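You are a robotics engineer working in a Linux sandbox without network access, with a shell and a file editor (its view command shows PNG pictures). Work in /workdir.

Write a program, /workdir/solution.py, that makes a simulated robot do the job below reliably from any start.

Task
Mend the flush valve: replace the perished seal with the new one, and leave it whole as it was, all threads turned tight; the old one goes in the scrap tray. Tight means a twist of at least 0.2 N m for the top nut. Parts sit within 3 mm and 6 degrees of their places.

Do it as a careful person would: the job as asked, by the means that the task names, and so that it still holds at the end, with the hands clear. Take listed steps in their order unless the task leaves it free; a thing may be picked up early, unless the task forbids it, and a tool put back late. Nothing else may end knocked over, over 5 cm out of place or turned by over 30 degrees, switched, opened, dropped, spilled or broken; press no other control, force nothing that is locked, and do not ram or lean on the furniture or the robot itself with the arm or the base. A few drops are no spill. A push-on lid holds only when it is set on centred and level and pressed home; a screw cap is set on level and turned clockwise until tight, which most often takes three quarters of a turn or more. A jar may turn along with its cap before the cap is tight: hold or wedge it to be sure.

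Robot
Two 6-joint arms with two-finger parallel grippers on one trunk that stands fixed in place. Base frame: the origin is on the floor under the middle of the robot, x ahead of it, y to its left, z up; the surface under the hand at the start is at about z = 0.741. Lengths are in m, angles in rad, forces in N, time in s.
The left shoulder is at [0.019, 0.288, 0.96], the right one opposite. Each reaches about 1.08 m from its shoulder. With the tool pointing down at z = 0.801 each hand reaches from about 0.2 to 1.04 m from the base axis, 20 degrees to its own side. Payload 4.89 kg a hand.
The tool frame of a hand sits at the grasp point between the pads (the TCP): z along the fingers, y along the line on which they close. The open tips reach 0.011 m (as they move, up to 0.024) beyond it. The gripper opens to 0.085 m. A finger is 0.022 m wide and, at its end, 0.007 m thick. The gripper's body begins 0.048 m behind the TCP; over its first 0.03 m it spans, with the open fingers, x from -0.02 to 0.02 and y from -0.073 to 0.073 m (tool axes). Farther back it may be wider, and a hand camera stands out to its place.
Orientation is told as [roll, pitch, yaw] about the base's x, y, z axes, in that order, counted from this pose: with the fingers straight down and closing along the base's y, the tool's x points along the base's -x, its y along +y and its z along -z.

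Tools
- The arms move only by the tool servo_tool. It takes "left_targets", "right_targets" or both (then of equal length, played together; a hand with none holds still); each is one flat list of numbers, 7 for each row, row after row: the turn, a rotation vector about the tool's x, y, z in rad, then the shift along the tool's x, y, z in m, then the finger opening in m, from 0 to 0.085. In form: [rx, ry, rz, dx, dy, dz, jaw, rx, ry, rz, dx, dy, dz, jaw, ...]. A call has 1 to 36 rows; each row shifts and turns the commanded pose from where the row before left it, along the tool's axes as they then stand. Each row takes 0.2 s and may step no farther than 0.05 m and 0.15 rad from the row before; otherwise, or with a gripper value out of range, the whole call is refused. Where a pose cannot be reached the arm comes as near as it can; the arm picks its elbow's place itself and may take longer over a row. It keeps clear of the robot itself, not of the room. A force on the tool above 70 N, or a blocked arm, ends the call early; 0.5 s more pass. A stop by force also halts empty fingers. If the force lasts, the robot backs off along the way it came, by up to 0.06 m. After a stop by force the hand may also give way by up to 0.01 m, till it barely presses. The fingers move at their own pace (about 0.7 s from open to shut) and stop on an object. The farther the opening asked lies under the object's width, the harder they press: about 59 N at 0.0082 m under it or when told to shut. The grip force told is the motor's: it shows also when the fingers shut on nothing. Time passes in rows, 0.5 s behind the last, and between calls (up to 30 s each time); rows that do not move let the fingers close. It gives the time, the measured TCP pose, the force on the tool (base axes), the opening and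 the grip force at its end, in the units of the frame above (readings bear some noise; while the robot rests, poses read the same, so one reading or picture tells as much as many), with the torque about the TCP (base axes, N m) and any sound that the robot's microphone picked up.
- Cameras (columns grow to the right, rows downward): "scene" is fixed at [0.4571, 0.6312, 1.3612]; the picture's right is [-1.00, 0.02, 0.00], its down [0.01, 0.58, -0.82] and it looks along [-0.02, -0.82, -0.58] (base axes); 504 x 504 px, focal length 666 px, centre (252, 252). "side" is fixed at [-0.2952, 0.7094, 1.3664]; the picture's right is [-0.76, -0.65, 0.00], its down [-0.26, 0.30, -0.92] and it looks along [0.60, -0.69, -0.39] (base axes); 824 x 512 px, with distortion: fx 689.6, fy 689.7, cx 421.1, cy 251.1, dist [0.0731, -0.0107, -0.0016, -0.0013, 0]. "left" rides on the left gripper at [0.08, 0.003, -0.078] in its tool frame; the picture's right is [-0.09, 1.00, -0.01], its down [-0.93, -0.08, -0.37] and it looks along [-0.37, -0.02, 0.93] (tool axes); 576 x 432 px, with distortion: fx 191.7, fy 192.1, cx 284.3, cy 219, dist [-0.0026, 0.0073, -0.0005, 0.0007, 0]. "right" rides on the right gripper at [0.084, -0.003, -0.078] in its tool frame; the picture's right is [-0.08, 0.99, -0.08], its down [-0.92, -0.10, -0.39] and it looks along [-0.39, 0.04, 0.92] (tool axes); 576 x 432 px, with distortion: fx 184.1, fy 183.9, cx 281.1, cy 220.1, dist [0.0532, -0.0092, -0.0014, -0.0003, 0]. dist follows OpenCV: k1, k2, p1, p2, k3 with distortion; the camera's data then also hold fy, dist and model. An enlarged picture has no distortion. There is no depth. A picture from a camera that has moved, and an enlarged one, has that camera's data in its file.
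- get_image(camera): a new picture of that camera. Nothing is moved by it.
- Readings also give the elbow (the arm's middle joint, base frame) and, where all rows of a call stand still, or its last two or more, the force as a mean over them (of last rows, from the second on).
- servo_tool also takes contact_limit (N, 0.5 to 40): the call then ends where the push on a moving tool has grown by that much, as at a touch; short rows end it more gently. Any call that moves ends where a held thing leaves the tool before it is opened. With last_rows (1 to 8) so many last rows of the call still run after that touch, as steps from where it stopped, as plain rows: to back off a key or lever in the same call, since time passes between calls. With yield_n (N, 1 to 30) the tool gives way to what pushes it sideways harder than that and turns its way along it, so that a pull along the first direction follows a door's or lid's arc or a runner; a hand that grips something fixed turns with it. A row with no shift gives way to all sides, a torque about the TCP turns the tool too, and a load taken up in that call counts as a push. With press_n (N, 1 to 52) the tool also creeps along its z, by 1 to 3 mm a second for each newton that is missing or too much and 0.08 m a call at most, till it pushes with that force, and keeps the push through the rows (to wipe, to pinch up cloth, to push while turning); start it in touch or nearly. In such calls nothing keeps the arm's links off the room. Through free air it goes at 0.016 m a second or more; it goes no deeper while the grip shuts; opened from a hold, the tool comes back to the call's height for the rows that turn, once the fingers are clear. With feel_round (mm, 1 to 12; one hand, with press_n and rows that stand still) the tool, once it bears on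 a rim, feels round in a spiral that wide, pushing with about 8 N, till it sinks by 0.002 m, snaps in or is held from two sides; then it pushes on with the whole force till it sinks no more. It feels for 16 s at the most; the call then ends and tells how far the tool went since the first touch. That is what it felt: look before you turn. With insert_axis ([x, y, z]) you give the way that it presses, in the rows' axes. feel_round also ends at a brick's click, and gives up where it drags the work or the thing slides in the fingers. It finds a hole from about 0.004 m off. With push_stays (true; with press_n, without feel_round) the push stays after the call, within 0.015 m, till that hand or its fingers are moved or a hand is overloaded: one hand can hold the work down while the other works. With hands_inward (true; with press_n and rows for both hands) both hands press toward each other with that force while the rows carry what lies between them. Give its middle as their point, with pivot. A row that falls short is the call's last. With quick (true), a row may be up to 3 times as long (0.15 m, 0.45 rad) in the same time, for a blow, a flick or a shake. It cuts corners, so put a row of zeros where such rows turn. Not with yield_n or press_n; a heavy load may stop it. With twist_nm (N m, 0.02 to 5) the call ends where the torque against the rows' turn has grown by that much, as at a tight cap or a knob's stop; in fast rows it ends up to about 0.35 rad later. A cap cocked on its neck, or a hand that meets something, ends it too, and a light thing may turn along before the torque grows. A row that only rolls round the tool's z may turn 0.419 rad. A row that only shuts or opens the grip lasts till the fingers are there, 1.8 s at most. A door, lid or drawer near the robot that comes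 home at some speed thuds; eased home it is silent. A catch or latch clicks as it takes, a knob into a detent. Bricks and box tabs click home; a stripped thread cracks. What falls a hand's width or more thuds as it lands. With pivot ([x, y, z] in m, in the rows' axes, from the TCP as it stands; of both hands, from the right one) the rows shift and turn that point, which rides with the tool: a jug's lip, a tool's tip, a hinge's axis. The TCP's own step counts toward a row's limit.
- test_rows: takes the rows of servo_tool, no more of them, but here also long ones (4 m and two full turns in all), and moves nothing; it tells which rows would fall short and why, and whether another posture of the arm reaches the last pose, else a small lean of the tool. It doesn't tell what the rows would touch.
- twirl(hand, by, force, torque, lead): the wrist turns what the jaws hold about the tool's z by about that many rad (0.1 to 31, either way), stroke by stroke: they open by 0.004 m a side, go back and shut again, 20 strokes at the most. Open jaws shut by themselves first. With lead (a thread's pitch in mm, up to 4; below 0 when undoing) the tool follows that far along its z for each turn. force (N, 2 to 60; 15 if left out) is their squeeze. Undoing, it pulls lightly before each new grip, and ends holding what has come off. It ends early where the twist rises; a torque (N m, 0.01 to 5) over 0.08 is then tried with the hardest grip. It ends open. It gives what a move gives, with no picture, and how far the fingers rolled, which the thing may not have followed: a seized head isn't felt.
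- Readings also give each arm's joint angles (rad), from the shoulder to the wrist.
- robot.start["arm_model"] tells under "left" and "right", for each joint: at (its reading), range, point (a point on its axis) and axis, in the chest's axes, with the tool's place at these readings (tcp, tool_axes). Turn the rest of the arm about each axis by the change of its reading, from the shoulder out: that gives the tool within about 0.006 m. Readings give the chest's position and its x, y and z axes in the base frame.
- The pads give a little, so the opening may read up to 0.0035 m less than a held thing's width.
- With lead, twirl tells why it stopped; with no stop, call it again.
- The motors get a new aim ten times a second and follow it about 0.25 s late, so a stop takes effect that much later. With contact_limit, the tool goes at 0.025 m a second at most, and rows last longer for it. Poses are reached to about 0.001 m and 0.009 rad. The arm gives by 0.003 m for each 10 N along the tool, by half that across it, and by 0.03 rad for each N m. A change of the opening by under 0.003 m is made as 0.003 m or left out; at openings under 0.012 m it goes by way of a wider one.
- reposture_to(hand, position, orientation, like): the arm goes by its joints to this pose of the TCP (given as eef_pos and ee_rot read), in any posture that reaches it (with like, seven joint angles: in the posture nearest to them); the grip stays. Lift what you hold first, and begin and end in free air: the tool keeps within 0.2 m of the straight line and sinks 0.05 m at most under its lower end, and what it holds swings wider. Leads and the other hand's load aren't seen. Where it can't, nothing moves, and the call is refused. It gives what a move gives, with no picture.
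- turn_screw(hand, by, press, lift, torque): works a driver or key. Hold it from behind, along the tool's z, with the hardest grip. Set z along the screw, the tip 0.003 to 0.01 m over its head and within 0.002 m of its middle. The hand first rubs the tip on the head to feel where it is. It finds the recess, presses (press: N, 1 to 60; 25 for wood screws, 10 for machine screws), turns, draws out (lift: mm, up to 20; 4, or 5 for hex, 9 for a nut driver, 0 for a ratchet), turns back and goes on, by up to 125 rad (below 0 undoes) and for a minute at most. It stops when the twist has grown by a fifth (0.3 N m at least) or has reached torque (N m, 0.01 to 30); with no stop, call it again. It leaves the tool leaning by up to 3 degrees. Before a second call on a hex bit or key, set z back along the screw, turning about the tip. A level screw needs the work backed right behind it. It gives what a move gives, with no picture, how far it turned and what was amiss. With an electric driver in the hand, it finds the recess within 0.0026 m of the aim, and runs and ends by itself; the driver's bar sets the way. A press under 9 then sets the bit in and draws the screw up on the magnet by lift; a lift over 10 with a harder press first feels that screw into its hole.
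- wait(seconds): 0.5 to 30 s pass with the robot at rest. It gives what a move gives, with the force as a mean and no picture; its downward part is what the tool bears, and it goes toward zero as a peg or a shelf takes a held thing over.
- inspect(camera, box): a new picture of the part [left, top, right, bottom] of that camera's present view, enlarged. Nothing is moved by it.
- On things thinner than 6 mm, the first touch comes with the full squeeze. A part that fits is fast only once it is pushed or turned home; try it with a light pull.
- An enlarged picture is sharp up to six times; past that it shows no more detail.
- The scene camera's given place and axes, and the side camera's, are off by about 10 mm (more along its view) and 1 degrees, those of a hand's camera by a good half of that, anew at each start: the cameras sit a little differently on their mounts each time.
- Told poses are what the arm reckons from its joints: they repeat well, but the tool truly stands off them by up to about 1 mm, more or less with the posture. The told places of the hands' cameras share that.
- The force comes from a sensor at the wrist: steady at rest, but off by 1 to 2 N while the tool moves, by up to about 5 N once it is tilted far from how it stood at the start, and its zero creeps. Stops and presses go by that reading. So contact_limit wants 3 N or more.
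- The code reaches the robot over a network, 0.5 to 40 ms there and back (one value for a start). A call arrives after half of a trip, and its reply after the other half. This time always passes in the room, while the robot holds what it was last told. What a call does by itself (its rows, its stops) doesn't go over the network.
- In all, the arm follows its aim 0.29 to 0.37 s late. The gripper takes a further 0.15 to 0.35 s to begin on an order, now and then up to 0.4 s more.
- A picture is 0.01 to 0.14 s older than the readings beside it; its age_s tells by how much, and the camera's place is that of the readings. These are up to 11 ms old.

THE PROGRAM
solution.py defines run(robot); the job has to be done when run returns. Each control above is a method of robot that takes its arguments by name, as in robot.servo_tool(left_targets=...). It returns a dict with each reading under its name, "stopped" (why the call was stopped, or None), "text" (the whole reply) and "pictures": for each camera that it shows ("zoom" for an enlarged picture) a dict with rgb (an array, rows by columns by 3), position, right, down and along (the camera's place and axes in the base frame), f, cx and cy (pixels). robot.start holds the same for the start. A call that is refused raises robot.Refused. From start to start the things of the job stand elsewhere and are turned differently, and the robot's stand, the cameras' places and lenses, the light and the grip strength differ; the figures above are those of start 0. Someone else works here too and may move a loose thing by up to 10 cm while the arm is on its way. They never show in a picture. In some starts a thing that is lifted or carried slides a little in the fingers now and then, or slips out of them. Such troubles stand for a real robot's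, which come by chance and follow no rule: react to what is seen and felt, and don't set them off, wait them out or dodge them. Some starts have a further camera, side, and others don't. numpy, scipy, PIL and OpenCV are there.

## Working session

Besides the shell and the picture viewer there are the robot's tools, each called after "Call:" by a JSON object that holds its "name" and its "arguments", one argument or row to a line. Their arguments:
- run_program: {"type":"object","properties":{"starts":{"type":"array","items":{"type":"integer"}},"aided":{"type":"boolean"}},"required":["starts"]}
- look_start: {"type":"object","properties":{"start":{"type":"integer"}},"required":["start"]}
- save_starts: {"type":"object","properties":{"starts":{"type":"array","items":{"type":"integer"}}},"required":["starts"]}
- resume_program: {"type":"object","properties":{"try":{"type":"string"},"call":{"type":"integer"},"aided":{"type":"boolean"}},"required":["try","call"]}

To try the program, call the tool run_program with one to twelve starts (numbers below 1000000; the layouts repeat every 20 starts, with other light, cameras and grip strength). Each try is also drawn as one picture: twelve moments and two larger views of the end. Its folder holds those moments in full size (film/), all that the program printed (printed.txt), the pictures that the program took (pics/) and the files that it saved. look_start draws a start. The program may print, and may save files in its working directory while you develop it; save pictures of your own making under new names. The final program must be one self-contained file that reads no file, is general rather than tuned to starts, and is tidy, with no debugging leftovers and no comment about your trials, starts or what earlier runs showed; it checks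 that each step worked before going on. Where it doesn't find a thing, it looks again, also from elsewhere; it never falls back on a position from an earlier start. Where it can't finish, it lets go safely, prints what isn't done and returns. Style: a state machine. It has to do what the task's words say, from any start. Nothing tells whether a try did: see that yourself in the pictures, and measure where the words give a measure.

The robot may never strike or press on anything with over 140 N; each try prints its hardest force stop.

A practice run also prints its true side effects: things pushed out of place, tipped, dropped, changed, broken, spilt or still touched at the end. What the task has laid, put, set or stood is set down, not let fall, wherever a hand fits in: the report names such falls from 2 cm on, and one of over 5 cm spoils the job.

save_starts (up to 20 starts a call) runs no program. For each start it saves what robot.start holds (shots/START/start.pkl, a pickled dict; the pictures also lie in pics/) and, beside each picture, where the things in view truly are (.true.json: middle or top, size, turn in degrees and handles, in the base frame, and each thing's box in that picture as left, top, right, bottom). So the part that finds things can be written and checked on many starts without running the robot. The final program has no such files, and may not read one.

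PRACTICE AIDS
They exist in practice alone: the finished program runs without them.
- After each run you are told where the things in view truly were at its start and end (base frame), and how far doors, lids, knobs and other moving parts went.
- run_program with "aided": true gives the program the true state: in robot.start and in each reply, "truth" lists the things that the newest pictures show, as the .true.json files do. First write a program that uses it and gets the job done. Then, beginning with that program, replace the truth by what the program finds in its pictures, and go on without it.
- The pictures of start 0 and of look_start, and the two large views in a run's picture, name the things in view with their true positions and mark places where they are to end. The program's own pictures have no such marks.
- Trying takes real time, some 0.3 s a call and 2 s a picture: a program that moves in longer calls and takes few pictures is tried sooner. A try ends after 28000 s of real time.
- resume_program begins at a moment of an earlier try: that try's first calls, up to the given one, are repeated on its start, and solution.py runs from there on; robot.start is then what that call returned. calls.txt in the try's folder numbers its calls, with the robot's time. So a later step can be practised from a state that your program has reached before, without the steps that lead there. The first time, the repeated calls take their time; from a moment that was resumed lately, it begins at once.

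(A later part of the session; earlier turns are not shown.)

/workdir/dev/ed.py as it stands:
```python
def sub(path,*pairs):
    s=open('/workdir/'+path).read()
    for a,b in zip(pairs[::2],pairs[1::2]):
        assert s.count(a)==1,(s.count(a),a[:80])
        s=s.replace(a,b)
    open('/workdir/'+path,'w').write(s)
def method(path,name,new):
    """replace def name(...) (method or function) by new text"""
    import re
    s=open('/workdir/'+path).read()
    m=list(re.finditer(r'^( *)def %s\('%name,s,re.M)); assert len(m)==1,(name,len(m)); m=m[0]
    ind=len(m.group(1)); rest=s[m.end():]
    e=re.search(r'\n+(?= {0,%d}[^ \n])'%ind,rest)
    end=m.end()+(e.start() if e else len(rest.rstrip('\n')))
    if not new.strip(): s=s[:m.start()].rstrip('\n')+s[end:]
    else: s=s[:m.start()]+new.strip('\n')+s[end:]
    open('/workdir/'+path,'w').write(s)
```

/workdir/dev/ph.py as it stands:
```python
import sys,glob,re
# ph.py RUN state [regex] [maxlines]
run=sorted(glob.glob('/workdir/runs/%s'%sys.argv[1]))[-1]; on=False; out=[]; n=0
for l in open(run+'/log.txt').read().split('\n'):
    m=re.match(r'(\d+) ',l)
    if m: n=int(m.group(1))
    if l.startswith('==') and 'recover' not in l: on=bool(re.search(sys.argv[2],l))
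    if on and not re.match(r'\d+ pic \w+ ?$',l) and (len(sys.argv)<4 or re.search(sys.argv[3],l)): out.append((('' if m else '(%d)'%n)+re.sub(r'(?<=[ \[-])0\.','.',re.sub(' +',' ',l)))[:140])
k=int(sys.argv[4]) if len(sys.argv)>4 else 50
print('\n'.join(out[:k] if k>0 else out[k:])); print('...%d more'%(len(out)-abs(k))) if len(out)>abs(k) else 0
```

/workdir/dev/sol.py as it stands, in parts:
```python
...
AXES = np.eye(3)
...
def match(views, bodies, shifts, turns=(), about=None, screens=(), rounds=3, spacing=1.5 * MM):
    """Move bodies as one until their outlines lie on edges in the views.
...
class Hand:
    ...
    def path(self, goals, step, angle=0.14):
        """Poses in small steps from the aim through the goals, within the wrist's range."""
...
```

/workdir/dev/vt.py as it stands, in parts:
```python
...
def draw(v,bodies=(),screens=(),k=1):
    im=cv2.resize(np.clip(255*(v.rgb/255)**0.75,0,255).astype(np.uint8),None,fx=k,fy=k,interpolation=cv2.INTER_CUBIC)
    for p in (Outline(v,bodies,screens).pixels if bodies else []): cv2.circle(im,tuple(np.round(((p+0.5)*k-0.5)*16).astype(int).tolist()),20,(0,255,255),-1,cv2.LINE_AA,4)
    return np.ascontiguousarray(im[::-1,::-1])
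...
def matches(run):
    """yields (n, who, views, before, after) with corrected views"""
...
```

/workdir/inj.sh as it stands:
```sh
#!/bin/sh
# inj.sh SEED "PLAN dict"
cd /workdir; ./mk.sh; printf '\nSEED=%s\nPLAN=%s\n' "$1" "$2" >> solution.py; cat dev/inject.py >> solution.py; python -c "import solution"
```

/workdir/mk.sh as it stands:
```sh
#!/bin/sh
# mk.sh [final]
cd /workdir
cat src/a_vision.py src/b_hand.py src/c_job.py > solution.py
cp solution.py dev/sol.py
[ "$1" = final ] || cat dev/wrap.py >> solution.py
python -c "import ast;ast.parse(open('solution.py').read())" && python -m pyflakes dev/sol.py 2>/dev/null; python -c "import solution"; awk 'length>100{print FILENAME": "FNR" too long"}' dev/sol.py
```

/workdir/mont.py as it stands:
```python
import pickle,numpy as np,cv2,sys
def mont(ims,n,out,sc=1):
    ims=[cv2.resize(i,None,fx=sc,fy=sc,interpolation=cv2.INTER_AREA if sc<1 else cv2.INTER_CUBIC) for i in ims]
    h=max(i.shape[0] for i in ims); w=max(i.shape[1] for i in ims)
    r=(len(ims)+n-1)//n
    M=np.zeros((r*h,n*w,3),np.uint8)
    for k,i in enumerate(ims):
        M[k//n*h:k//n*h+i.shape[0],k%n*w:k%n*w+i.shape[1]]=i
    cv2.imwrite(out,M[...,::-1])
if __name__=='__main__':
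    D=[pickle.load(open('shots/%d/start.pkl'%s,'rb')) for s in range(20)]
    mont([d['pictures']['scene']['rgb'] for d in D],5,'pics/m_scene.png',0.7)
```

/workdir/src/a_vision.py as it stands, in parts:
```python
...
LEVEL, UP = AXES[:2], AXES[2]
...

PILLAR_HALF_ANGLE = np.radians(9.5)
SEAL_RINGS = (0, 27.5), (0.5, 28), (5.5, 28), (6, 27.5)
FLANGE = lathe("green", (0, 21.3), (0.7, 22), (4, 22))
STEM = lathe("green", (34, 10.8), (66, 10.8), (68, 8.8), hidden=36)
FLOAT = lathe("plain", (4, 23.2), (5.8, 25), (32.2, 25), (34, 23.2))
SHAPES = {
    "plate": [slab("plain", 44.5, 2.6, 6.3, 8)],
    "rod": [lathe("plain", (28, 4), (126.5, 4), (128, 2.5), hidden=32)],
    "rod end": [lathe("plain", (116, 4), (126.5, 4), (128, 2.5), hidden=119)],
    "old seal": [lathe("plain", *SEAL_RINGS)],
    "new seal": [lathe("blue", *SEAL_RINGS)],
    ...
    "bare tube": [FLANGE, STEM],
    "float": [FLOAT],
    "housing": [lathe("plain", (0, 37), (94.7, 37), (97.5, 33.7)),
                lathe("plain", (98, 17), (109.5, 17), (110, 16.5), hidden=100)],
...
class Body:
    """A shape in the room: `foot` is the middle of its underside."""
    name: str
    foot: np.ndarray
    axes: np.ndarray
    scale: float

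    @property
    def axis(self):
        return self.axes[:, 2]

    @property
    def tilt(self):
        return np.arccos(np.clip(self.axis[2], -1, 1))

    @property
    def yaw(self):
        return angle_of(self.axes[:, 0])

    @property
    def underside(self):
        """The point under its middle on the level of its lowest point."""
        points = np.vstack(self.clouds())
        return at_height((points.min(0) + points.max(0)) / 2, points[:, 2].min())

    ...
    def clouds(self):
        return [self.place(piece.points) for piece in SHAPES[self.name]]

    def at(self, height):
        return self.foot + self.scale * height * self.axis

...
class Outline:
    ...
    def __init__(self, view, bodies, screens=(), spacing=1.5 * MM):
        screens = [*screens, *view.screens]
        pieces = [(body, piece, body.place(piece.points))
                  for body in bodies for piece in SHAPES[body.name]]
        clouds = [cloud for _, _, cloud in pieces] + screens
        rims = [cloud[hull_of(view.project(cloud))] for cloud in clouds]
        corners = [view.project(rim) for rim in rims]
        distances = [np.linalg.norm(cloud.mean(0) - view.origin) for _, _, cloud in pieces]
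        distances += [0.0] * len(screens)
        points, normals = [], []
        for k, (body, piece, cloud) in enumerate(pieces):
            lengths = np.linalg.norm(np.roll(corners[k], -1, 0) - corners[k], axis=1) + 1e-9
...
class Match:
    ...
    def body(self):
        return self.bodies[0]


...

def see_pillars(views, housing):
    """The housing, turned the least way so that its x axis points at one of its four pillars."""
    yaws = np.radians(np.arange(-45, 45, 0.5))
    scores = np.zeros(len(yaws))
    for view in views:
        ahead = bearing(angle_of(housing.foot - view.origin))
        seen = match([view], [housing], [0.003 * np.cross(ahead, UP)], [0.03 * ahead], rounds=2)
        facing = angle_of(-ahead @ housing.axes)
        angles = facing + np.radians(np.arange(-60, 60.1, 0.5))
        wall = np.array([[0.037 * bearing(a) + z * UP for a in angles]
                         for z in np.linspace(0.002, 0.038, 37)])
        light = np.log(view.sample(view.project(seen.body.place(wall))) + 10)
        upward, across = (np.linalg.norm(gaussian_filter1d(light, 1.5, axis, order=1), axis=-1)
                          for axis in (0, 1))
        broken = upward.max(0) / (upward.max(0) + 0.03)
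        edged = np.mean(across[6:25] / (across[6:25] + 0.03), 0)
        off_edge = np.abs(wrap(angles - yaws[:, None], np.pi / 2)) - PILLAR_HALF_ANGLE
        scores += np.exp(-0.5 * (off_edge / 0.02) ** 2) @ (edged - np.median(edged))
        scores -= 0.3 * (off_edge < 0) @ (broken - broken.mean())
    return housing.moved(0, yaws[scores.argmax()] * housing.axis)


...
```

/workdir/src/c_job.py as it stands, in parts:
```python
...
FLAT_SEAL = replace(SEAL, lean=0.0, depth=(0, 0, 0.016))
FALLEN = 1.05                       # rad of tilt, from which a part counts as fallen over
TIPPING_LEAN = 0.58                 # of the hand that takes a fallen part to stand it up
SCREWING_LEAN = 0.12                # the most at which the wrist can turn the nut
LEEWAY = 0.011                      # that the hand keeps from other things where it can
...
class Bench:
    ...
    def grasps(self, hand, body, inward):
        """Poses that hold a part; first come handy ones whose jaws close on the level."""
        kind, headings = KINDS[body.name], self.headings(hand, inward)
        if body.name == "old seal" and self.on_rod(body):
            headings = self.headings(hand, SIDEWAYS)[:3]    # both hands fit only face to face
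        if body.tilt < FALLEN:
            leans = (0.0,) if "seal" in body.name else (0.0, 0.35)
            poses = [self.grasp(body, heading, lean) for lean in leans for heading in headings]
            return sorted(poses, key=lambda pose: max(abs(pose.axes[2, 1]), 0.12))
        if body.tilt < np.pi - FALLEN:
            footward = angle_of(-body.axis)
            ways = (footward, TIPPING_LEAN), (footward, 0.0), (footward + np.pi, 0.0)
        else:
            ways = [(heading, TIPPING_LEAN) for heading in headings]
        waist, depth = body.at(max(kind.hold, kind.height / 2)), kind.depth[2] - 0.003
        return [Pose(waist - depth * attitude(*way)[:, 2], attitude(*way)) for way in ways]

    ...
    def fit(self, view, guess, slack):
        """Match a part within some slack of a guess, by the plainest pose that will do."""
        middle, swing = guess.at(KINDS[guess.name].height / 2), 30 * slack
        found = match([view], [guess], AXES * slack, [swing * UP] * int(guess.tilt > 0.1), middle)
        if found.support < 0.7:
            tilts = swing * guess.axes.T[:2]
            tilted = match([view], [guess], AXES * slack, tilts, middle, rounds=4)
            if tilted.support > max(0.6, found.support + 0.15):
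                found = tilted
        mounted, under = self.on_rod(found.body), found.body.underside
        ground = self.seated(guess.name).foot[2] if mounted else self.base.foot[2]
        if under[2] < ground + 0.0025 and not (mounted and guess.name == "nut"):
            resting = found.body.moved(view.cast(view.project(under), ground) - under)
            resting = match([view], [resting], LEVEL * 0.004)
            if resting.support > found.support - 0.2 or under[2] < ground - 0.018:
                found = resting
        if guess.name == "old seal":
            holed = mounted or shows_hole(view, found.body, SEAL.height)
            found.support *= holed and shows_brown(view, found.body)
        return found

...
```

```bash
cd /workdir/dev; cat > t54.py <<'EOF'
from vt import *
run='023_start54'
ims=[]; last=-1
for n,who,views,a,b in matches(run):
    if a[0].name=='tube' and who=='fit' and n!=last and abs(np.degrees(a[0].tilt)-90)<3 and n>200:
        last=n
        vs=views(); m=match(vs,b,AXES*0.003)
        if m.support>0.48:
            print(n,'%.2f'%m.support); ims.append(cv2.resize(draw(vs[0],m.bodies),(500,500)))
    if len(ims)>=6: break
rows=[np.hstack(ims[i:i+3]) for i in (0,3)]
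cv2.imwrite('/workdir/pics/a.png',np.vstack(rows)[...,::-1])
EOF
python t54.py
```

```text
342 0.61
348 0.62
354 0.49
361 0.56
371 0.52
377 0.59
```

View /workdir/pics/a.png

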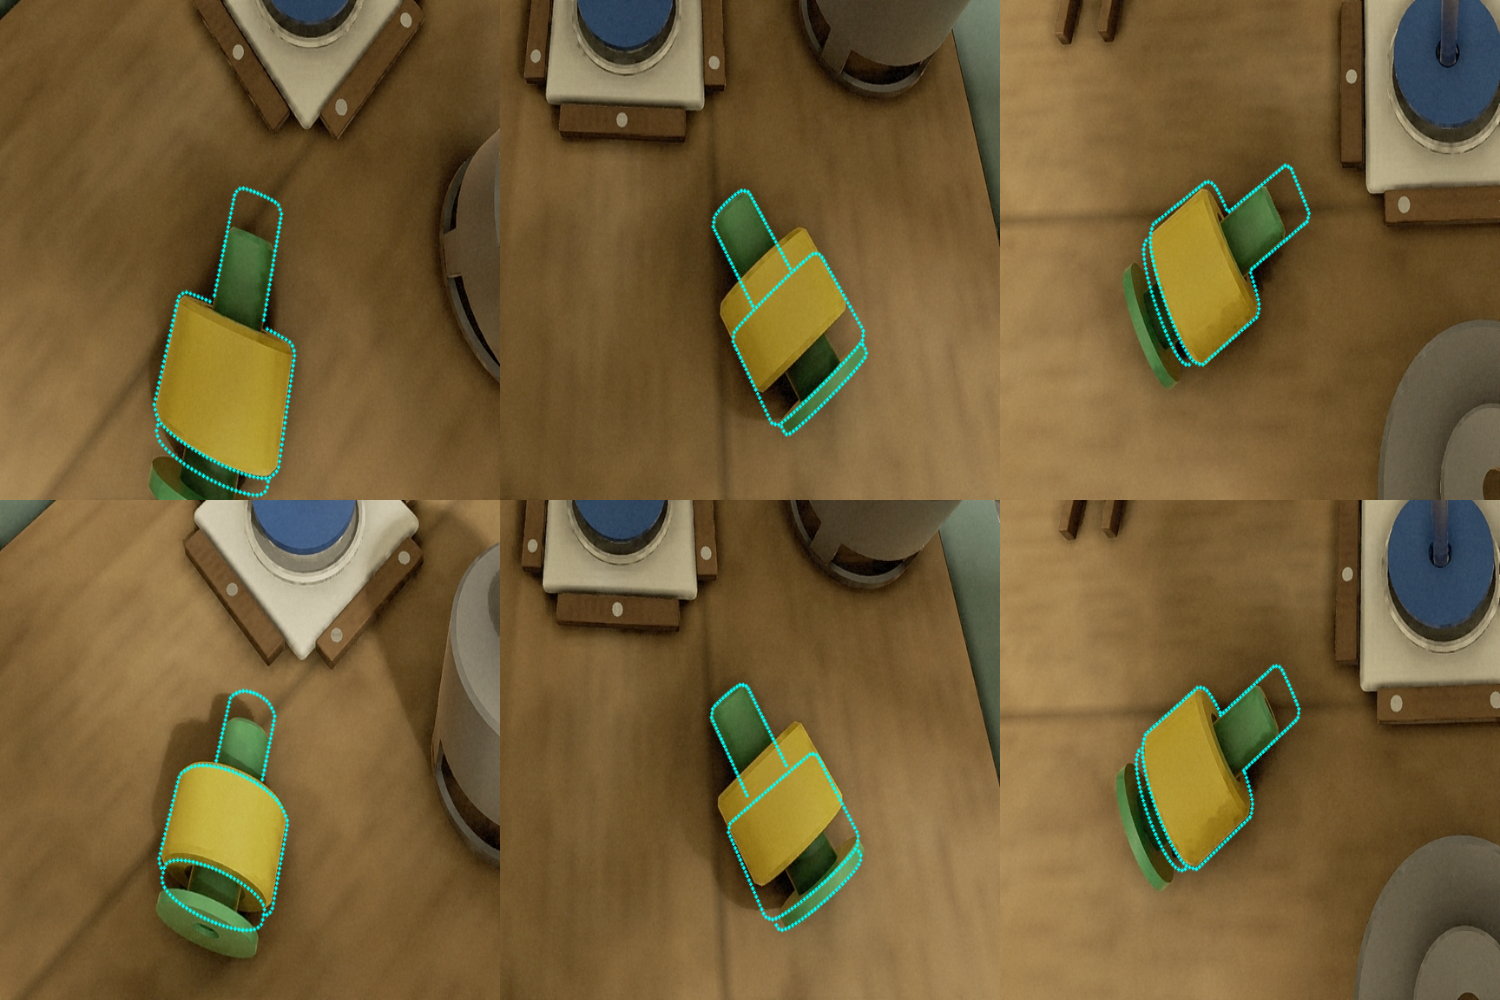

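```bash
cd /workdir; cp -r src old/src_023; cat > /tmp/e.py <<'EOF'
import sys; sys.path.insert(0,'/workdir/dev')
from ed import *
sub('/workdir/src/a_vision.py',
'''PILLAR_HALF_ANGLE = np.radians(9.5)
''','''FALLEN = 1.05                   # rad of tilt, from which a part counts as fallen over
PILLAR_HALF_ANGLE = np.radians(9.5)
''',
'''    "float": [FLOAT],
''','',
'''    """A shape in the room: `foot` is the middle of its underside."""
    name: str
    foot: np.ndarray
    axes: np.ndarray
    scale: float

''','''    """A shape in the room: `foot` is the middle of its underside."""
    name: str
    foot: np.ndarray
    axes: np.ndarray
    scale: float
    slide: float = 0.0          # of the float along a tube that has fallen over

    @property
    def pieces(self):
        if self.slide and self.tilt > FALLEN:
            return [FLANGE, replace(FLOAT, points=FLOAT.points + self.slide * UP),
                    replace(STEM, hidden=STEM.hidden + self.slide)]
        return SHAPES[self.name]

''',
'for piece in SHAPES[self.name]]','for piece in self.pieces]',
'for body in bodies for piece in SHAPES[body.name]]','for body in bodies for piece in body.pieces]',
'''def see_pillars(views, housing):''','''def with_float_slid(view, found):
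    """The best match of a fallen tube, whose float may lie anywhere along it."""
    tube = found.body
    trials = [replace(tube, slide=slide, foot=tube.at(shift))
              for slide in np.arange(0, 0.023, 0.002) for shift in (0, tube.slide - slide)]
    matches = [match([view], [trial], AXES * 0.004, [0.1 * UP], rounds=2) for trial in trials]
    return max(found, *matches, key=lambda found: found.support)


def see_pillars(views, housing):''')
sub('/workdir/src/c_job.py',
'''FALLEN = 1.05                       # rad of tilt, from which a part counts as fallen over
''','',
'''        if found.support < 0.7:
            tilts =''','''        if guess.name == "tube" and guess.tilt > FALLEN and found.support > 0.35:
            found = with_float_slid(view, found)
        if found.support < 0.7:
            tilts =''',
'''        waist, depth = body.at(max(kind.hold, kind.height / 2)), kind.depth[2] - 0.003
''','''        waist = body.at(max(kind.hold, kind.height / 2, kind.hold + body.slide - 0.005))
        depth = kind.depth[2] - 0.003
''')
EOF
python /tmp/e.py; grep -n '"float"' src/*; ./mk.sh; cd dev; cat > t54.py <<'EOF'
from vt import *
run='023_start54'
class B(Bench):
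    def __init__(s): pass
bn=B()
ims=[]; best={}
for n,who,views,a,b in matches(run):
    if a[0].name=='plate': bn.base=b[0]
    if a[0].name=='tube' and who=='fit' and abs(np.degrees(a[0].tilt)-90)<0.01 and 300<n<420:
        vs=views(); t=time.time(); m=bn.fit(vs[0],a[0],0.02)
        if m.support>best.get(n,(0,))[0]: best[n]=(m.support,m,vs[0],time.time()-t)
for n,(s,m,v,t) in best.items():
    print(n,'%.2f'%s,m.body.slide,m.body.foot*1000,np.degrees(m.body.tilt).round(),'%.1fs'%t)
    if s>0.6: ims.append(cv2.resize(draw(v,m.bodies),(400,400)))
rows=[np.hstack(ims[i:i+3]) for i in (0,3)]
cv2.imwrite('/workdir/pics/a.png',np.vstack(rows)[...,::-1])
EOF
timeout 500 python t54.py | awk '$2>0.45'
```

```text
src/a_vision.py:99:    "float": [FLOAT],Traceback (most recent call last):
  File "/tmp/e.py", line 3, in <module>
    sub('/workdir/src/a_vision.py',
    ~~~^^^^^^^^^^^^^^^^^^^^^^^^^^^^
    '''PILLAR_HALF_ANGLE = np.radians(9.5)
    ^^^^^^^^^^^^^^^^^^^^^^^^^^^^^^^^^^^^^^
    ...<36 lines>...
    
    
    def see_pillars(views, housing):''')
    ^^^^^^^^^^^^^^^^^^^^^^^^^^^^^^^^^^^^
  File "/workdir/dev/ed.py", line 2, in sub
    s=open('/workdir/'+path).read()
      ~~~~^^^^^^^^^^^^^^^^^^
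FileNotFoundError: [Errno 2] No such file or directory: '/workdir//workdir/src/a_vision.py'
Traceback (most recent call last):
  File "/workdir/dev/t54.py", line 13, in <module>
    print(n,'%.2f'%s,m.body.slide,m.body.foot*1000,np.degrees(m.body.tilt).round(),'%.1fs'%t)
                     ^^^^^^^^^^^^
AttributeError: 'Body' object has no attribute 'slide'
```

```bash
cd /workdir; sed -i "s#sub('/workdir/#sub('#" /tmp/e.py; grep -c "slide" src/a_vision.py; python /tmp/e.py; grep -n '"float"' src/*; ./mk.sh; cd dev; timeout 550 python t54.py | awk '$2>0.45'
```

```text
2
342 0.89 0.022 [495.86 150.6  784.13] 90.0 0.3s
348 0.86 0.01 [500.72 141.48 780.02] 90.0 0.4s
349 0.58 0.0 [518.67 100.81 787.46] 90.0 0.4s
354 0.85 0.01 [500.49 140.51 780.02] 90.0 0.3s
355 0.55 0.018000000000000002 [522.34  81.61 790.01] 90.0 0.3s
360 0.56 0.014 [522.44  87.96 780.02] 90.0 0.3s
361 0.85 0.01 [499.82 141.17 780.02] 90.0 0.3s
366 0.89 0.008 [500.39 141.49 782.8 ] 90.0 0.2s
371 0.89 0.01 [500.5  141.5  780.02] 90.0 0.3s
377 0.84 0.01 [500.53 140.6  780.02] 90.0 0.3s
378 0.60 0.02 [524.91  82.53 780.02] 90.0 0.4s
383 0.59 0.008 [495.78 142.58 795.02] 90.0 0.3s
384 0.55 0.014 [522.34  87.7  780.02] 90.0 0.3s
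394 0.84 0.01 [499.84 140.62 784.54] 90.0 0.2s
399 0.78 0.01 [501.4  141.25 785.45] 90.0 0.3s
400 0.68 0.018000000000000002 [524.17  84.68 780.02] 90.0 0.3s
405 0.83 0.01 [500.48 140.53 780.02] 90.0 0.3s
406 0.65 0.022 [524.82  79.55 784.12] 90.0 0.3s
411 0.56 0.014 [522.32  87.82 780.02] 90.0 0.3s
412 0.67 0.008 [497.7  142.02 788.28] 90.0 0.3s
417 0.87 0.008 [500.14 141.31 782.81] 90.0 0.2s
```

```bash
cd /workdir; ls runs/023_start54; grep -h "^SEED\|^PLAN" runs/023_start54/*.py 2>/dev/null; cat dev/inject.py; head -5 runs/023_start54/printed.txt
```

```text
calls.txt
film
film.png
log.txt
matches.pkl
pics
printed.txt
solution.py
SEED=7
PLAN={'start_seal@':1,'seat_seal*':1,'fit_tube':'nat','fit_housing':'nat','start_nut@':1}

# ================= dev only: my own deliberate drops, to exercise the recovery code
_rng=None; _done=set()
def _state():
    return next((f.name for f in _tb.extract_stack() if f.name.upper() in State.__members__),'')
def _release(h):
    load,jaw=h.load,h.jaw; h.let_go(h.gap+0.012); h.lift(0.05,step=0.02); h.set_jaw(jaw); h.load=load
    raise Setback('INJECTED')
_travel0=Bench.travel
def _travel(s,h,goal,**k):
    global _rng
    if _rng is None: _rng=np.random.default_rng(SEED+int(1e4*abs(h.first_pose.point).sum()))
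    st=_state()
    if h.load and st in PLAN and st not in _done:
        _done.add(st); mode=PLAN[st]
        if mode=='nat':
            p=h.path(s.route(h,goal),0.01); h.move(*p[:max(2,int(len(p)*_rng.uniform(0.15,1)))][::-2][::-1]); _release(h)
        else:   # lay it over
            spot=s.bare_spot(h.load.name,(-0.11,0.15 if h.load.name=='tube' else _rng.uniform(-0.08,0.1)))
            for _ in range(20):
                axes=attitude(s.base.yaw+_rng.uniform(1.0,2.9),h.upright_lean-1.2)
                if mode=='head': axes=attitude(s.base.yaw+1.5,-1.2)
                pose=Pose(spot+0.012*UP-Pose(np.zeros(3),axes).carry(h.load).underside,axes)
                if h.reaches(*s.route(h,pose)) and s.clearance(pose,h.load.name,spot)>0.01: break
            _travel0(s,h,pose); _release(h)
    return _travel0(s,h,goal,**k)
Bench.travel=_travel
_slide0=Bench.slide_seal
def _slide(s,h,height,holder=None):
    st=_state()
    if PLAN.get(st+'*') and st+'*' not in _done and _rng.uniform()<0.6:
        _done.add(st+'*'); z=h.held.foot[2]; _slide0(s,h,z+(height-z)*_rng.uniform(0.1,0.6),holder)
        h.press(0); load,jaw=h.load,h.jaw; h.let_go(h.gap+0.012); h.lift(0.015); h.set_jaw(jaw); h.load=load; raise Setback('INJECTED')
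    return _slide0(s,h,height,holder)
Bench.slide_seal=_slide
_lift0=Bench.lift_off
def _lift(s,h):
    k=_state()+'^'
    if PLAN.get(k) and k not in _done:
        _done.add(k); h.lift((s.rod_top[2]+0.018-h.held.foot[2])*_rng.uniform(0.4,1),step=0.012); _release(h)
    return _lift0(s,h)
Bench.lift_off=_lift
_offer0=Bench.offer
def _offer(s,*a):
    k=_state()+'@'
    if PLAN.get(k) and k not in _done:
        _done.add(k); _offer0(s,*a); s.left.move(s.left.aim.shifted(np.r_[_rng.normal(0,0.003,2),0.01]),rest=2); _release(s.left)
    return _offer0(s,*a)
Bench.offer=_offer
Setback while trying to start the new seal on the rod: INJECTED
Setback while trying to push the new seal home: INJECTED
Setback while trying to put back the tube and the float: INJECTED
Setback while trying to put back the tube and the float: the tube does not show from close by
Setback while trying to put back the tube and the float: the tube is nowhere to be seen
```

```bash
cd /workdir; ./inj.sh 7 "{'start_seal@':1,'seat_seal*':1,'fit_tube':'nat','fit_housing':'nat','start_nut@':1}"
```

```text
(no output)
```

Call:
{"name": "run_program", "arguments": {
  "starts": [54,57,58],
  "aided": true
}}

```text
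start 54: the program ran to its end; ended at 992 s after 1042 calls; force stops 0; side effects: none; picture: runs/024_start54/film.png
truly, at the start (base frame, m): new seal middle [0.633, 0.173, 0.771], turned 72.0 degrees; lift tube middle [0.558, -0.006, 0.814], turned -101.0 degrees; valve float middle [0.558, -0.006, 0.8], turned -101.0 degrees; valve housing middle [0.558, -0.006, 0.815], turned -101.0 degrees; top nut middle [0.558, -0.006, 0.875], turned 156.0 degrees; perished seal middle [0.558, -0.006, 0.78], turned -101.0 degrees; scrap top [0.547, -0.196, 0.761], turned -141.0 degrees; scrap tray middle [0.547, -0.196, 0.769], turned -141.0 degrees; valve leaflet middle [0.861, -0.118, 0.878], turned -105.0 degrees; yellow t-shirt middle [0.823, 0.384, 0.773], its own corners (two of the hem, then the upper outer ends) [[0.765, 0.414, 0.747], [0.776, 0.322, 0.747], [0.8, 0.29, 0.746], [0.796, 0.473, 0.746]], the middle of its top edge [0.917, 0.344, 0.747], 20% lying open; fire extinguisher middle [0.629, -0.584, 0.913], turned 169.0 degrees; flush valve base middle [0.558, -0.006, 0.816], turned -101.0 degrees
truly, at the end (base frame, m): new seal middle [0.559, -0.006, 0.78], turned 9.0 degrees; lift tube middle [0.559, -0.005, 0.814], turned -179.0 degrees; valve float middle [0.559, -0.006, 0.8], turned -169.0 degrees; valve housing middle [0.559, -0.005, 0.815], turned -113.0 degrees; top nut middle [0.588, -0.051, 0.773], turned 93.0 degrees; perished seal middle [0.548, -0.196, 0.764], turned -142.0 degrees; scrap top [0.547, -0.196, 0.761], turned -141.0 degrees; scrap tray middle [0.547, -0.196, 0.769], turned -141.0 degrees; yellow t-shirt middle [0.823, 0.384, 0.773], its own corners (two of the hem, then the upper outer ends) [[0.765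, 0.414, 0.747], [0.776, 0.322, 0.747], [0.8, 0.29, 0.746], [0.796, 0.473, 0.746]], the middle of its top edge [0.917, 0.344, 0.747], 20% lying open; flush valve base middle [0.559, -0.006, 0.816], turned -101.0 degrees; valve board middle [0.522, 0.001, 0.756], turned -101.0 degrees; fire extinguisher middle [0.629, -0.584, 0.913], turned 169.0 degrees
Setback while trying to take off the housing: the housing did not come down on its spot
Setback while trying to take off the housing: the housing did not come down on its spot
Setback while trying to start the new seal on the rod: INJECTED
Setback while trying to push the new seal home: INJECTED
Setback while trying to put back the tube and the float: INJECTED
Setback while trying to put back the housing: INJECTED
Setback while trying to start the nut on its thread: INJECTED
Setback while trying to start the nut on its thread: the nut is nowhere to be seen
Setback while trying to start the nut on its thread: the nut is nowhere to be seen
Setback while trying to start the nut on its thread: the nut is nowhere to be seen
Setback while trying to start the nut on its thread: the nut is nowhere to be seen
Setback while trying to start the nut on its thread: the nut is nowhere to be seen
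Setback while trying to start the nut on its thread: the nut is nowhere to be seen
Setback while trying to start the nut on its thread: the nut is nowhere to be seen
Setback while trying to start the nut on its thread: the nut is nowhere to be seen
Not done: start the nut on its thread; turn the housing as it was; tighten the nut; inspect the work

start 57: the program ran to its end; ended at 909 s after 818 calls; force stops 0; side effects: none; picture: runs/024_start57/film.png
truly, at the start (base frame, m): new seal middle [0.53, 0.182, 0.769], turned -71.0 degrees; lift tube middle [0.476, -0.022, 0.814], turned -92.0 degrees; valve float middle [0.476, -0.022, 0.8], turned -92.0 degrees; valve housing middle [0.476, -0.022, 0.815], turned -92.0 degrees; top nut middle [0.476, -0.022, 0.877], turned 43.0 degrees; perished seal middle [0.476, -0.022, 0.778], turned -92.0 degrees; scrap top [0.492, -0.219, 0.758], turned 135.0 degrees; scrap tray middle [0.492, -0.219, 0.767], turned 135.0 degrees; flush valve base middle [0.476, -0.022, 0.816], turned -92.0 degrees; valve leaflet middle [0.769, -0.078, 0.874], turned -90.0 degrees; valve board middle [0.438, -0.021, 0.754], turned -92.0 degrees; fire extinguisher middle [0.638, -0.582, 0.909], turned 178.0 degrees
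truly, at the end (base frame, m): new seal middle [0.399, -0.051, 0.761], turned -81.0 degrees; lift tube middle [0.361, 0.128, 0.787], turned -91.0 degrees; valve float middle [0.361, 0.128, 0.773], turned -91.0 degrees; valve housing middle [0.341, -0.016, 0.807], turned -91.0 degrees; top nut middle [0.356, -0.142, 0.763], turned -125.0 degrees; perished seal middle [0.493, -0.218, 0.761], turned -126.0 degrees; scrap top [0.493, -0.219, 0.758], turned 135.0 degrees; scrap tray middle [0.493, -0.219, 0.767], turned 135.0 degrees; yellow t-shirt middle [0.672, 0.406, 0.77], its own corners (two of the hem, then the upper outer ends) [[0.61, 0.426, 0.743], [0.636, 0.338, 0.743], [0.665, 0.31, 0.743], [0.631, 0.489, 0.743]], the middle of its top edge [0.771, 0.382, 0.743], 20% lying open; flush valve base middle [0.477, -0.021, 0.816], turned -92.0 degrees; valve board middle [0.438, -0.02, 0.754], turned -92.0 degrees; fire extinguisher middle [0.638, -0.582, 0.909], turned 178.0 degrees
Setback while trying to start the new seal on the rod: INJECTED
Setback while trying to start the new seal on the rod: the new seal does not show from close by
Setback while trying to start the new seal on the rod: the new seal does not show from close by
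Setback while trying to start the new seal on the rod: the new seal does not show from close by
Setback while trying to start the new seal on the rod: the new seal does not show from close by
Setback while trying to start the new seal on the rod: the new seal does not show from close by
Setback while trying to start the new seal on the rod: the new seal does not show from close by
Setback while trying to start the new seal on the rod: the new seal does not show from close by
Setback while trying to start the new seal on the rod: the new seal does not show from close by
Not done: start the new seal on the rod; push the new seal home; put back the tube and the float; put back the housing; start the nut on its thread; turn the housing as it was; tighten the nut; inspect the work

start 58: the program ran to its end; ended at 1205 s after 952 calls; force stops 0; side effects: none; picture: runs/024_start58/film.png
truly, at the start (base frame, m): new seal middle [0.527, 0.326, 0.774], turned -88.0 degrees; lift tube middle [0.501, 0.132, 0.818], turned -86.0 degrees; valve float middle [0.501, 0.132, 0.804], turned -86.0 degrees; valve housing middle [0.501, 0.132, 0.818], turned -86.0 degrees; top nut middle [0.501, 0.132, 0.88], turned 45.0 degrees; perished seal middle [0.501, 0.132, 0.783], turned -86.0 degrees; scrap top [0.547, -0.066, 0.763], turned -28.0 degrees; scrap tray middle [0.547, -0.066, 0.772], turned -28.0 degrees; fire extinguisher middle [0.72, -0.408, 0.915], turned -176.0 degrees; yellow t-shirt middle [0.654, 0.577, 0.775], its own corners (two of the hem, then the upper outer ends) [[0.59, 0.591, 0.749], [0.624, 0.506, 0.749], [0.656, 0.481, 0.749], [0.604, 0.656, 0.749]], the middle of its top edge [0.755, 0.563, 0.749], 20% lying open; flush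 valve base middle [0.501, 0.132, 0.819], turned -86.0 degrees; valve board middle [0.464, 0.129, 0.759], turned -86.0 degrees
truly, at the end (base frame, m): new seal middle [0.501, 0.132, 0.783], turned 52.0 degrees; lift tube middle [0.501, 0.133, 0.818], turned -81.0 degrees; valve float middle [0.502, 0.132, 0.804], turned -82.0 degrees; valve housing middle [0.501, 0.133, 0.818], turned -108.0 degrees; top nut middle [0.386, 0.164, 0.773], turned -134.0 degrees; perished seal middle [0.548, -0.065, 0.766], turned -121.0 degrees; scrap top [0.547, -0.066, 0.763], turned -28.0 degrees; scrap tray middle [0.547, -0.066, 0.772], turned -28.0 degrees; yellow t-shirt middle [0.654, 0.577, 0.775], its own corners (two of the hem, then the upper outer ends) [[0.59, 0.591, 0.749], [0.624, 0.506, 0.749], [0.656, 0.481, 0.749], [0.604, 0.656, 0.749]], the middle of its top edge [0.755, 0.563, 0.749], 20% lying open; flush valve base middle [0.501, 0.132, 0.819], turned -86.0 degrees; valve board middle [0.464, 0.129, 0.759], turned -86.0 degrees; fire extinguisher middle [0.72, -0.408, 0.915], turned -176.0 degrees
Setback while trying to start the new seal on the rod: INJECTED
Setback while trying to push the new seal home: INJECTED
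Setback while trying to put back the tube and the float: INJECTED
Setback while trying to put back the housing: INJECTED
Setback while trying to start the nut on its thread: INJECTED
Setback while trying to start the nut on its thread: the left hand was stopped: stopped in row 20 (left hand): the held thing left the tool; the commanded pose is now the measured one
Setback while trying to start the nut on its thread: the left hand was stopped: stopped in row 8 (left hand): the held thing left the tool; the commanded pose is now the measured one
Setback while trying to start the nut on its thread: the left hand was stopped: stopped in row 9 (left hand): the held thing left the tool; the commanded pose is now the measured one
Setback while trying to start the nut on its thread: the left hand does not get the nut upright
Setback while trying to start the nut on its thread: the left hand does not get the nut upright
Setback while trying to start the nut on its thread: the left hand was stopped: stopped in row 6 (left hand): the held thing left the tool; the commanded pose is now the measured one
Setback while trying to start the nut on its thread: the left hand does not get the nut upright
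Setback while trying to start the nut on its thread: the left hand does not get the nut upright
Not done: start the nut on its thread; turn the housing as it was; tighten the nut; inspect the work
```

```bash
cd /workdir; python dev/ph.py 024_start54 'park_housing|recover' '.' 62 | cut -c1-200
```

```text
(110)== park_housing t150 real 289
112 r make_room/stand_by t152 [401.9 -281.9 1027.1] F[-.5 .1 .4] M-.01 g85.2 
114 l _travel/travel t155 [559.2 -6.4 904.2] F[.0 .2 .3] M0.02 g85.2 
(115) match fit housing sup .88 d[.3 -.2 .1] tilt .0 ERR[1.2 -.1 1.1] ttilt 0
(115) match fit housing sup .88 d[.0 -.0 .0] tilt .0 ERR[1.3 -.2 1.0] ttilt 0
116 l approach/feel t159 [559.3 -6.4 840.3] F[-.2 .4 .4] M0.03 g85.2 
(117) match fit housing sup .88 d[.0 .2 -.1] tilt .0 ERR[1.3 -.0 .9] ttilt 0
(117) match fit housing sup .86 d[.0 -.0 .0] tilt .0 ERR[1.3 .0 1.0] ttilt 0
118 l approach/settle t160 [559.1 -6.3 839.1] F[-.2 .5 .6] M0.03 g85.2 
119 l shut/set_jaw t162 [559.1 -6.2 839.4] F[-.3 .5 1.0] M0.03 g68.1 
120 l lift_off/lift t165 [559.2 -5.9 967.3] F[-.2 .1 -.5] M-.01 g68.1 {housing [559 -6 943] y-100 t0}
122 l _travel/travel t168 [432.5 19.0 877.8] F[-.2 .1 -.3] M0.02 g68.1 {housing [432 19 854] y-100 t0}
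(123) match review_load housing sup .90 d[.1 -.1 .0] tilt .2 ERR[.8 -.1 .4] ttilt 0
124 l _travel/travel t170 [432.5 19.0 872.4] F[-.3 -.1 .1] M0.04 g68.1 {housing [432 19 848] y-100 t0}
125 l set_down/feel t172 [432.8 18.8 857.0] F[.1 -.2 1.2] M0.04 g68.1 TOUCH {housing [434 16 808] y-114 t0}
(125)!! SETBACK Setback('the housing did not come down on its spot')
(125)== recover t172 real 321
126 r attempt/recover t173 [402.3 -281.9 1027.0] F[.0 -.4 .4] M0.03 g85.2 
127 l attempt/recover t175 [432.8 18.8 857.0] F[-.2 .1 1.1] M0.03 g68.1 
128 r let_go/set_jaw t176 [402.3 -281.9 1027.0] F[-.0 -.4 .4] M0.03 g85.2 
(128)== park_housing t176 real 336
129 l lift_off/lift t179 [432.4 19.5 967.8] F[-.5 .3 -.4] M0.01 g68.1 {housing [434 17 918] y-114 t0}
131 l _travel/travel t181 [431.4 19.8 876.7] F[.0 .1 .2] M0.02 g68.1 {housing [433 17 827] y-114 t0}
(132) match review_load housing sup .56 d[2.1 -2.3 .4] tilt .7 ERR[.5 .7 26.7] ttilt 0
(132) match review_load housing sup .62 d[2.1 -2.5 -9.7] tilt .8 ERR[.7 .5 16.6] ttilt 0
133 l _travel/travel t182 [428.8 21.7 881.5] F[-.2 .0 .0] M0.01 g68.1 {housing [430 19 832] y-114 t1}
134 l set_down/feel t184 [429.7 21.2 857.3] F[.1 .1 1.3] M0.04 g68.1 TOUCH {housing [431 19 808] y-114 t0}
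(134)!! SETBACK Setback('the housing did not come down on its spot')
(134)== recover t184 real 351
135 r attempt/recover t186 [402.3 -281.9 1027.0] F[.1 -.3 .4] M0.04 g85.2 
136 l attempt/recover t187 [429.7 21.3 857.4] F[-.1 .3 1.0] M0.03 g68.1 
137 r let_go/set_jaw t188 [402.3 -281.9 1027.0] F[.1 -.3 .4] M0.03 g85.2 
(137)== park_housing t188 real 365
138 l lift_off/lift t191 [429.3 21.4 978.1] F[-.4 .3 -.2] M0.00 g68.1 {housing [431 19 929] y-114 t0}
140 l _travel/travel t194 [429.8 20.9 886.6] F[.0 .0 -.1] M0.03 g68.1 {housing [431 19 837] y-114 t0}
(141) match review_load housing sup .61 d[-.1 -.4 -.1] tilt .2 ERR[.7 -.0 16.4] ttilt 0
(141) match review_load housing sup .79 d[-.6 .3 -13.4] tilt .8 ERR[.7 -.0 3.0] ttilt 0
142 l _travel/travel t195 [429.5 21.1 895.0] F[-.3 .2 -.1] M0.01 g68.1 {housing [431 19 846] y-114 t0}
143 l set_down/feel t198 [430.2 21.0 857.1] F[.1 .0 1.1] M0.02 g68.1 TOUCH {housing [432 18 808] y-114 t0}
144 l let_go/set_jaw t199 [430.2 21.0 857.1] F[-.1 .1 .8] M0.03 g80.1 
145 l leave/lift t201 [429.8 21.7 922.3] F[-.6 .0 .2] M0.02 g80.1 
(146) match fit housing sup .97 d[.1 -.3 -.3] tilt .0 ERR[.1 .4 .2] ttilt 0
(146) match fit housing sup .98 d[-.0 .0 .0] tilt .0 ERR[.0 .5 .6] ttilt 0
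```

```bash
cd /workdir; L=$(grep -n "INJECTED" runs/024_start54/log.txt | tail -1 | cut -d: -f1); sed -n "$((L-3)),$((L+45))p" runs/024_start54/log.txt | cut -c1-170; echo; L=$(grep -n "INJECTED" runs/024_start57/log.txt | tail -1 | cut -d: -f1); sed -n "$((L-3)),$((L+55))p" runs/024_start57/log.txt | cut -c1-170
```

```text
502 l let_go/set_jaw t683 [564.0 -14.9 920.6] F[-0.2 0.5 -0.1] M0.01 g39.3   heard: thud {top nut [588 -51 773] y93 t180}
503 l _release/lift t684 [563.9 -14.9 970.4] F[-0.4 0.1 -0.0] M0.00 g39.3  
504 l _release/set_jaw t686 [563.9 -14.9 970.4] F[-0.3 -0.0 -0.3] M0.00 g11.1  
!! SETBACK Setback('INJECTED')
== recover t686 real 1181
505 r attempt/recover t687 [442.2 -100.5 947.7] F[-0.9 -1.2 0.5] M0.10 g63.6  
506 l attempt/recover t689 [563.9 -14.9 970.4] F[-0.4 -0.1 -0.4] M-0.01 g11.1  
507 l let_go/set_jaw t690 [563.9 -14.9 970.4] F[-0.4 -0.1 -0.4] M0.00 g45.3  
508 l let_go/set_jaw t691 [563.9 -15.0 970.4] F[-0.3 -0.0 -0.4] M0.00 g45.3  
510 l recover/stand_by t694 [519.4 307.8 1029.8] F[-0.3 0.1 0.0] M0.03 g45.3  
511 r let_go/set_jaw t695 [442.0 -99.8 947.6] F[-1.0 -1.0 0.3] M0.04 g63.6  
513 r recover/stand_by t696 [402.8 -280.7 1027.5] F[-0.5 0.0 0.4] M0.02 g63.6  
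515 l _travel/travel t699 [558.3 -7.2 987.6] F[0.1 -0.5 -0.3] M0.00 g45.3  
516 pic left
517 pic left
518 pic left
519 pic left
520 pic left
521 pic left
523 l _travel/travel t703 [571.6 45.0 1038.3] F[-0.3 0.1 -0.3] M-0.01 g45.3  
524 pic left
525 pic left
526 pic left
527 pic left
   match fit nut sup 0.56 d[15.7 -2.8 11.6] tilt 90.0 ERR[37.4 -370.8 10.3] ttilt 180
   match fit nut sup 0.56 d[15.8 -4.8 10.1] tilt 85.8 ERR[37.5 -372.8 9.3] ttilt 180
528 pic left
529 pic left
531 l _travel/travel t707 [524.8 -7.1 1038.1] F[-0.1 0.3 0.3] M0.00 g45.3  
532 pic left
533 pic left
534 pic left
535 pic left
536 pic left
537 pic left
539 l _travel/travel t710 [470.4 101.0 1108.9] F[-0.5 0.5 0.2] M0.00 g45.3  
540 pic left
541 pic left
542 pic left
544 l _travel/travel t713 [554.3 2.0 987.9] F[-0.0 -0.1 0.3] M0.03 g45.3  
545 pic left
546 pic left
547 pic left
548 pic left
549 pic left
550 pic left
552 l _travel/travel t716 [567.6 54.1 1037.9] F[-0.8 0.2 -0.3] M-0.01 g45.3  
553 pic left
554 pic left

234 l let_go/set_jaw t312 [469.1 -16.8 912.8] F[-0.3 2.2 -0.4] M-0.10 g66.8   {ew seal [400 -51 761] y-81 t170}
235 l _release/lift t313 [469.1 -16.6 962.1] F[-0.7 2.4 -0.3] M-0.10 g66.8  
236 l _release/set_jaw t315 [469.2 -16.8 962.8] F[-0.6 2.4 -0.4] M-0.10 g37.7  
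!! SETBACK Setback('INJECTED')
== recover t315 real 612
237 r attempt/recover t316 [382.3 -138.2 945.2] F[-0.1 0.9 1.4] M-0.03 g65.5  
238 l attempt/recover t318 [469.2 -16.8 962.8] F[-0.6 2.4 -0.3] M-0.12 g37.7  
239 l let_go/set_jaw t319 [469.2 -16.8 962.8] F[-0.6 2.4 -0.3] M-0.12 g72.8  
240 l let_go/set_jaw t320 [469.2 -16.8 962.8] F[-0.6 2.4 -0.4] M-0.11 g72.8  
242 l recover/stand_by t322 [388.2 282.0 1022.9] F[-0.4 1.7 -0.3] M-0.03 g72.8  
243 r let_go/set_jaw t323 [382.2 -138.2 945.2] F[-0.2 1.3 1.1] M-0.05 g65.5  
245 r recover/stand_by t325 [368.5 -318.1 1024.6] F[0.3 0.6 0.5] M-0.02 g65.5  
247 l _travel/travel t328 [467.1 -13.7 984.6] F[-0.1 0.1 -0.1] M-0.01 g72.8  
248 pic left
249 pic left
250 pic left
   match fit new seal sup 0.75 d[7.0 1.8 4.2] tilt 0.0 ERR[0.4 -0.6 0.8] ttilt 170
   match fit new seal sup 0.97 d[8.9 -3.5 -4.2] tilt 10.9 ERR[0.0 -0.7 2.4] ttilt 170
   match fit new seal sup 0.98 d[-0.1 -0.1 0.0] tilt 10.9 ERR[-0.0 -1.0 1.6] ttilt 170
   match fit new seal sup 0.61 d[8.6 -6.4 -18.2] tilt 4.1 ERR[-0.7 -5.2 -11.5] ttilt 170
   match fit new seal sup 0.77 d[1.4 -0.2 0.0] tilt 4.1 ERR[0.5 -1.5 -1.4] ttilt 170
   match fit new seal sup 0.58 d[7.4 -7.4 -22.6] tilt 31.5 ERR[-0.6 -6.5 -16.3] ttilt 170
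   match fit new seal sup 0.69 d[7.0 -2.2 -11.5] tilt 31.5 ERR[0.3 -2.0 -5.2] ttilt 170
   match fit new seal sup 0.72 d[5.1 -3.5 -13.2] tilt 31.5 ERR[0.1 -2.5 -7.0] ttilt 170
   match fit new seal sup 0.98 d[4.5 -1.7 -3.9] tilt 11.6 ERR[-0.1 -0.6 2.7] ttilt 170
   match fit new seal sup 0.98 d[-0.0 -0.0 0.0] tilt 11.6 ERR[-0.1 -0.9 1.9] ttilt 170
   match fit new seal sup 0.98 d[5.3 -3.5 -3.9] tilt 11.7 ERR[-0.1 -0.6 2.7] ttilt 170
   match fit new seal sup 0.97 d[-0.0 -0.0 0.0] tilt 11.7 ERR[-0.1 -0.9 2.0] ttilt 170
== start_seal t328 real 625
252 l _travel/travel t330 [397.0 -53.0 933.4] F[-0.6 1.0 0.8] M-0.02 g72.8  
253 l _travel/travel t335 [396.3 -53.4 818.2] F[-0.3 0.3 0.8] M0.02 g72.8  
254 l _travel/travel t336 [396.4 -53.2 818.3] F[-0.3 0.3 0.8] M0.01 g72.8  
255 pic left
   match fit new seal sup 0.30 d[-0.7 1.3 2.5] tilt 10.9 ERR[-0.7 0.3 4.2] ttilt 170
   match fit new seal sup 0.30 d[-0.1 1.1 1.2] tilt 10.5 ERR[-0.1 0.2 2.8] ttilt 170
257 l _travel/travel t339 [392.3 -44.9 984.6] F[-0.6 0.8 -0.2] M0.00 g72.8  
258 pic left
259 pic left
   match fit new seal sup 0.61 d[-6.9 0.8 2.3] tilt 0.0 ERR[2.5 -1.6 -1.1] ttilt 170
   match fit new seal sup 0.61 d[-7.7 1.4 3.5] tilt 6.9 ERR[1.4 -1.0 0.1] ttilt 170
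   match fit new seal sup 0.58 d[0.3 -0.1 0.0] tilt 0.0 ERR[3.4 -2.3 -3.3] ttilt 170
   match fit new seal sup 0.62 d[-4.7 -3.9 -6.9] tilt 4.7 ERR[1.6 -1.2 -0.2] ttilt 170
   match fit new seal sup 0.61 d[0.2 -0.1 0.0] tilt 4.7 ERR[2.1 -1.5 -1.2] ttilt 170
   match fit new seal sup 0.61 d[-2.8 -3.3 -7.2] tilt 4.8 ERR[1.7 -1.2 -0.5] ttilt 170
   match fit new seal sup 0.61 d[0.1 -0.0 0.0] tilt 4.8 ERR[2.0 -1.4 -1.1] ttilt 170
   match fit new seal sup 0.61 d[-1.6 -1.8 -8.4] tilt 6.1 ERR[2.1 -1.4 -1.7] ttilt 170
   match fit new seal sup 0.61 d[-0.1 0.0 0.0] tilt 6.1 ERR[1.6 -1.0 -0.5] ttilt 170
   match fit new seal sup 0.61 d[-2.0 -0.3 -9.9] tilt 13.1 ERR[2.1 -1.5 -3.3] ttilt 170
   match fit new seal sup 0.58 d[-6.6 2.3 -2.2] tilt 31.5 ERR[-0.6 1.4 4.1] ttilt 170
   match fit new seal sup 0.59 d[-6.5 2.0 -1.6] tilt 38.5 ERR[-0.8 1.4 4.4] ttilt 170
   match fit new seal sup 0.57 d[-5.6 -0.6 -8.8] tilt 31.5 ERR[1.8 -1.0 -2.5] ttilt 170
   match fit new seal sup 0.60 d[-6.9 0.2 -4.5] tilt 40.5 ERR[0.4 0.3 1.5] ttilt 170
   match fit new seal sup 0.61 d[-7.8 -0.9 -5.4] tilt 8.7 ERR[0.8 -0.7 1.2] ttilt 170
   match fit new seal sup 0.60 d[-8.0 -1.8 -2.9] tilt 11.7 ERR[-0.2 0.0 3.7] ttilt 170
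260 pic left
261 pic left
   match fit new seal sup 0.58 d[6.4 1.9 0.0] tilt 0.0 ERR[3.3 -2.3 -3.3] ttilt 170
262 pic left
264 l _travel/travel t342 [397.4 8.3 1034.6] F[-0.4 0.3 -0.6] M0.01 g72.8  
```

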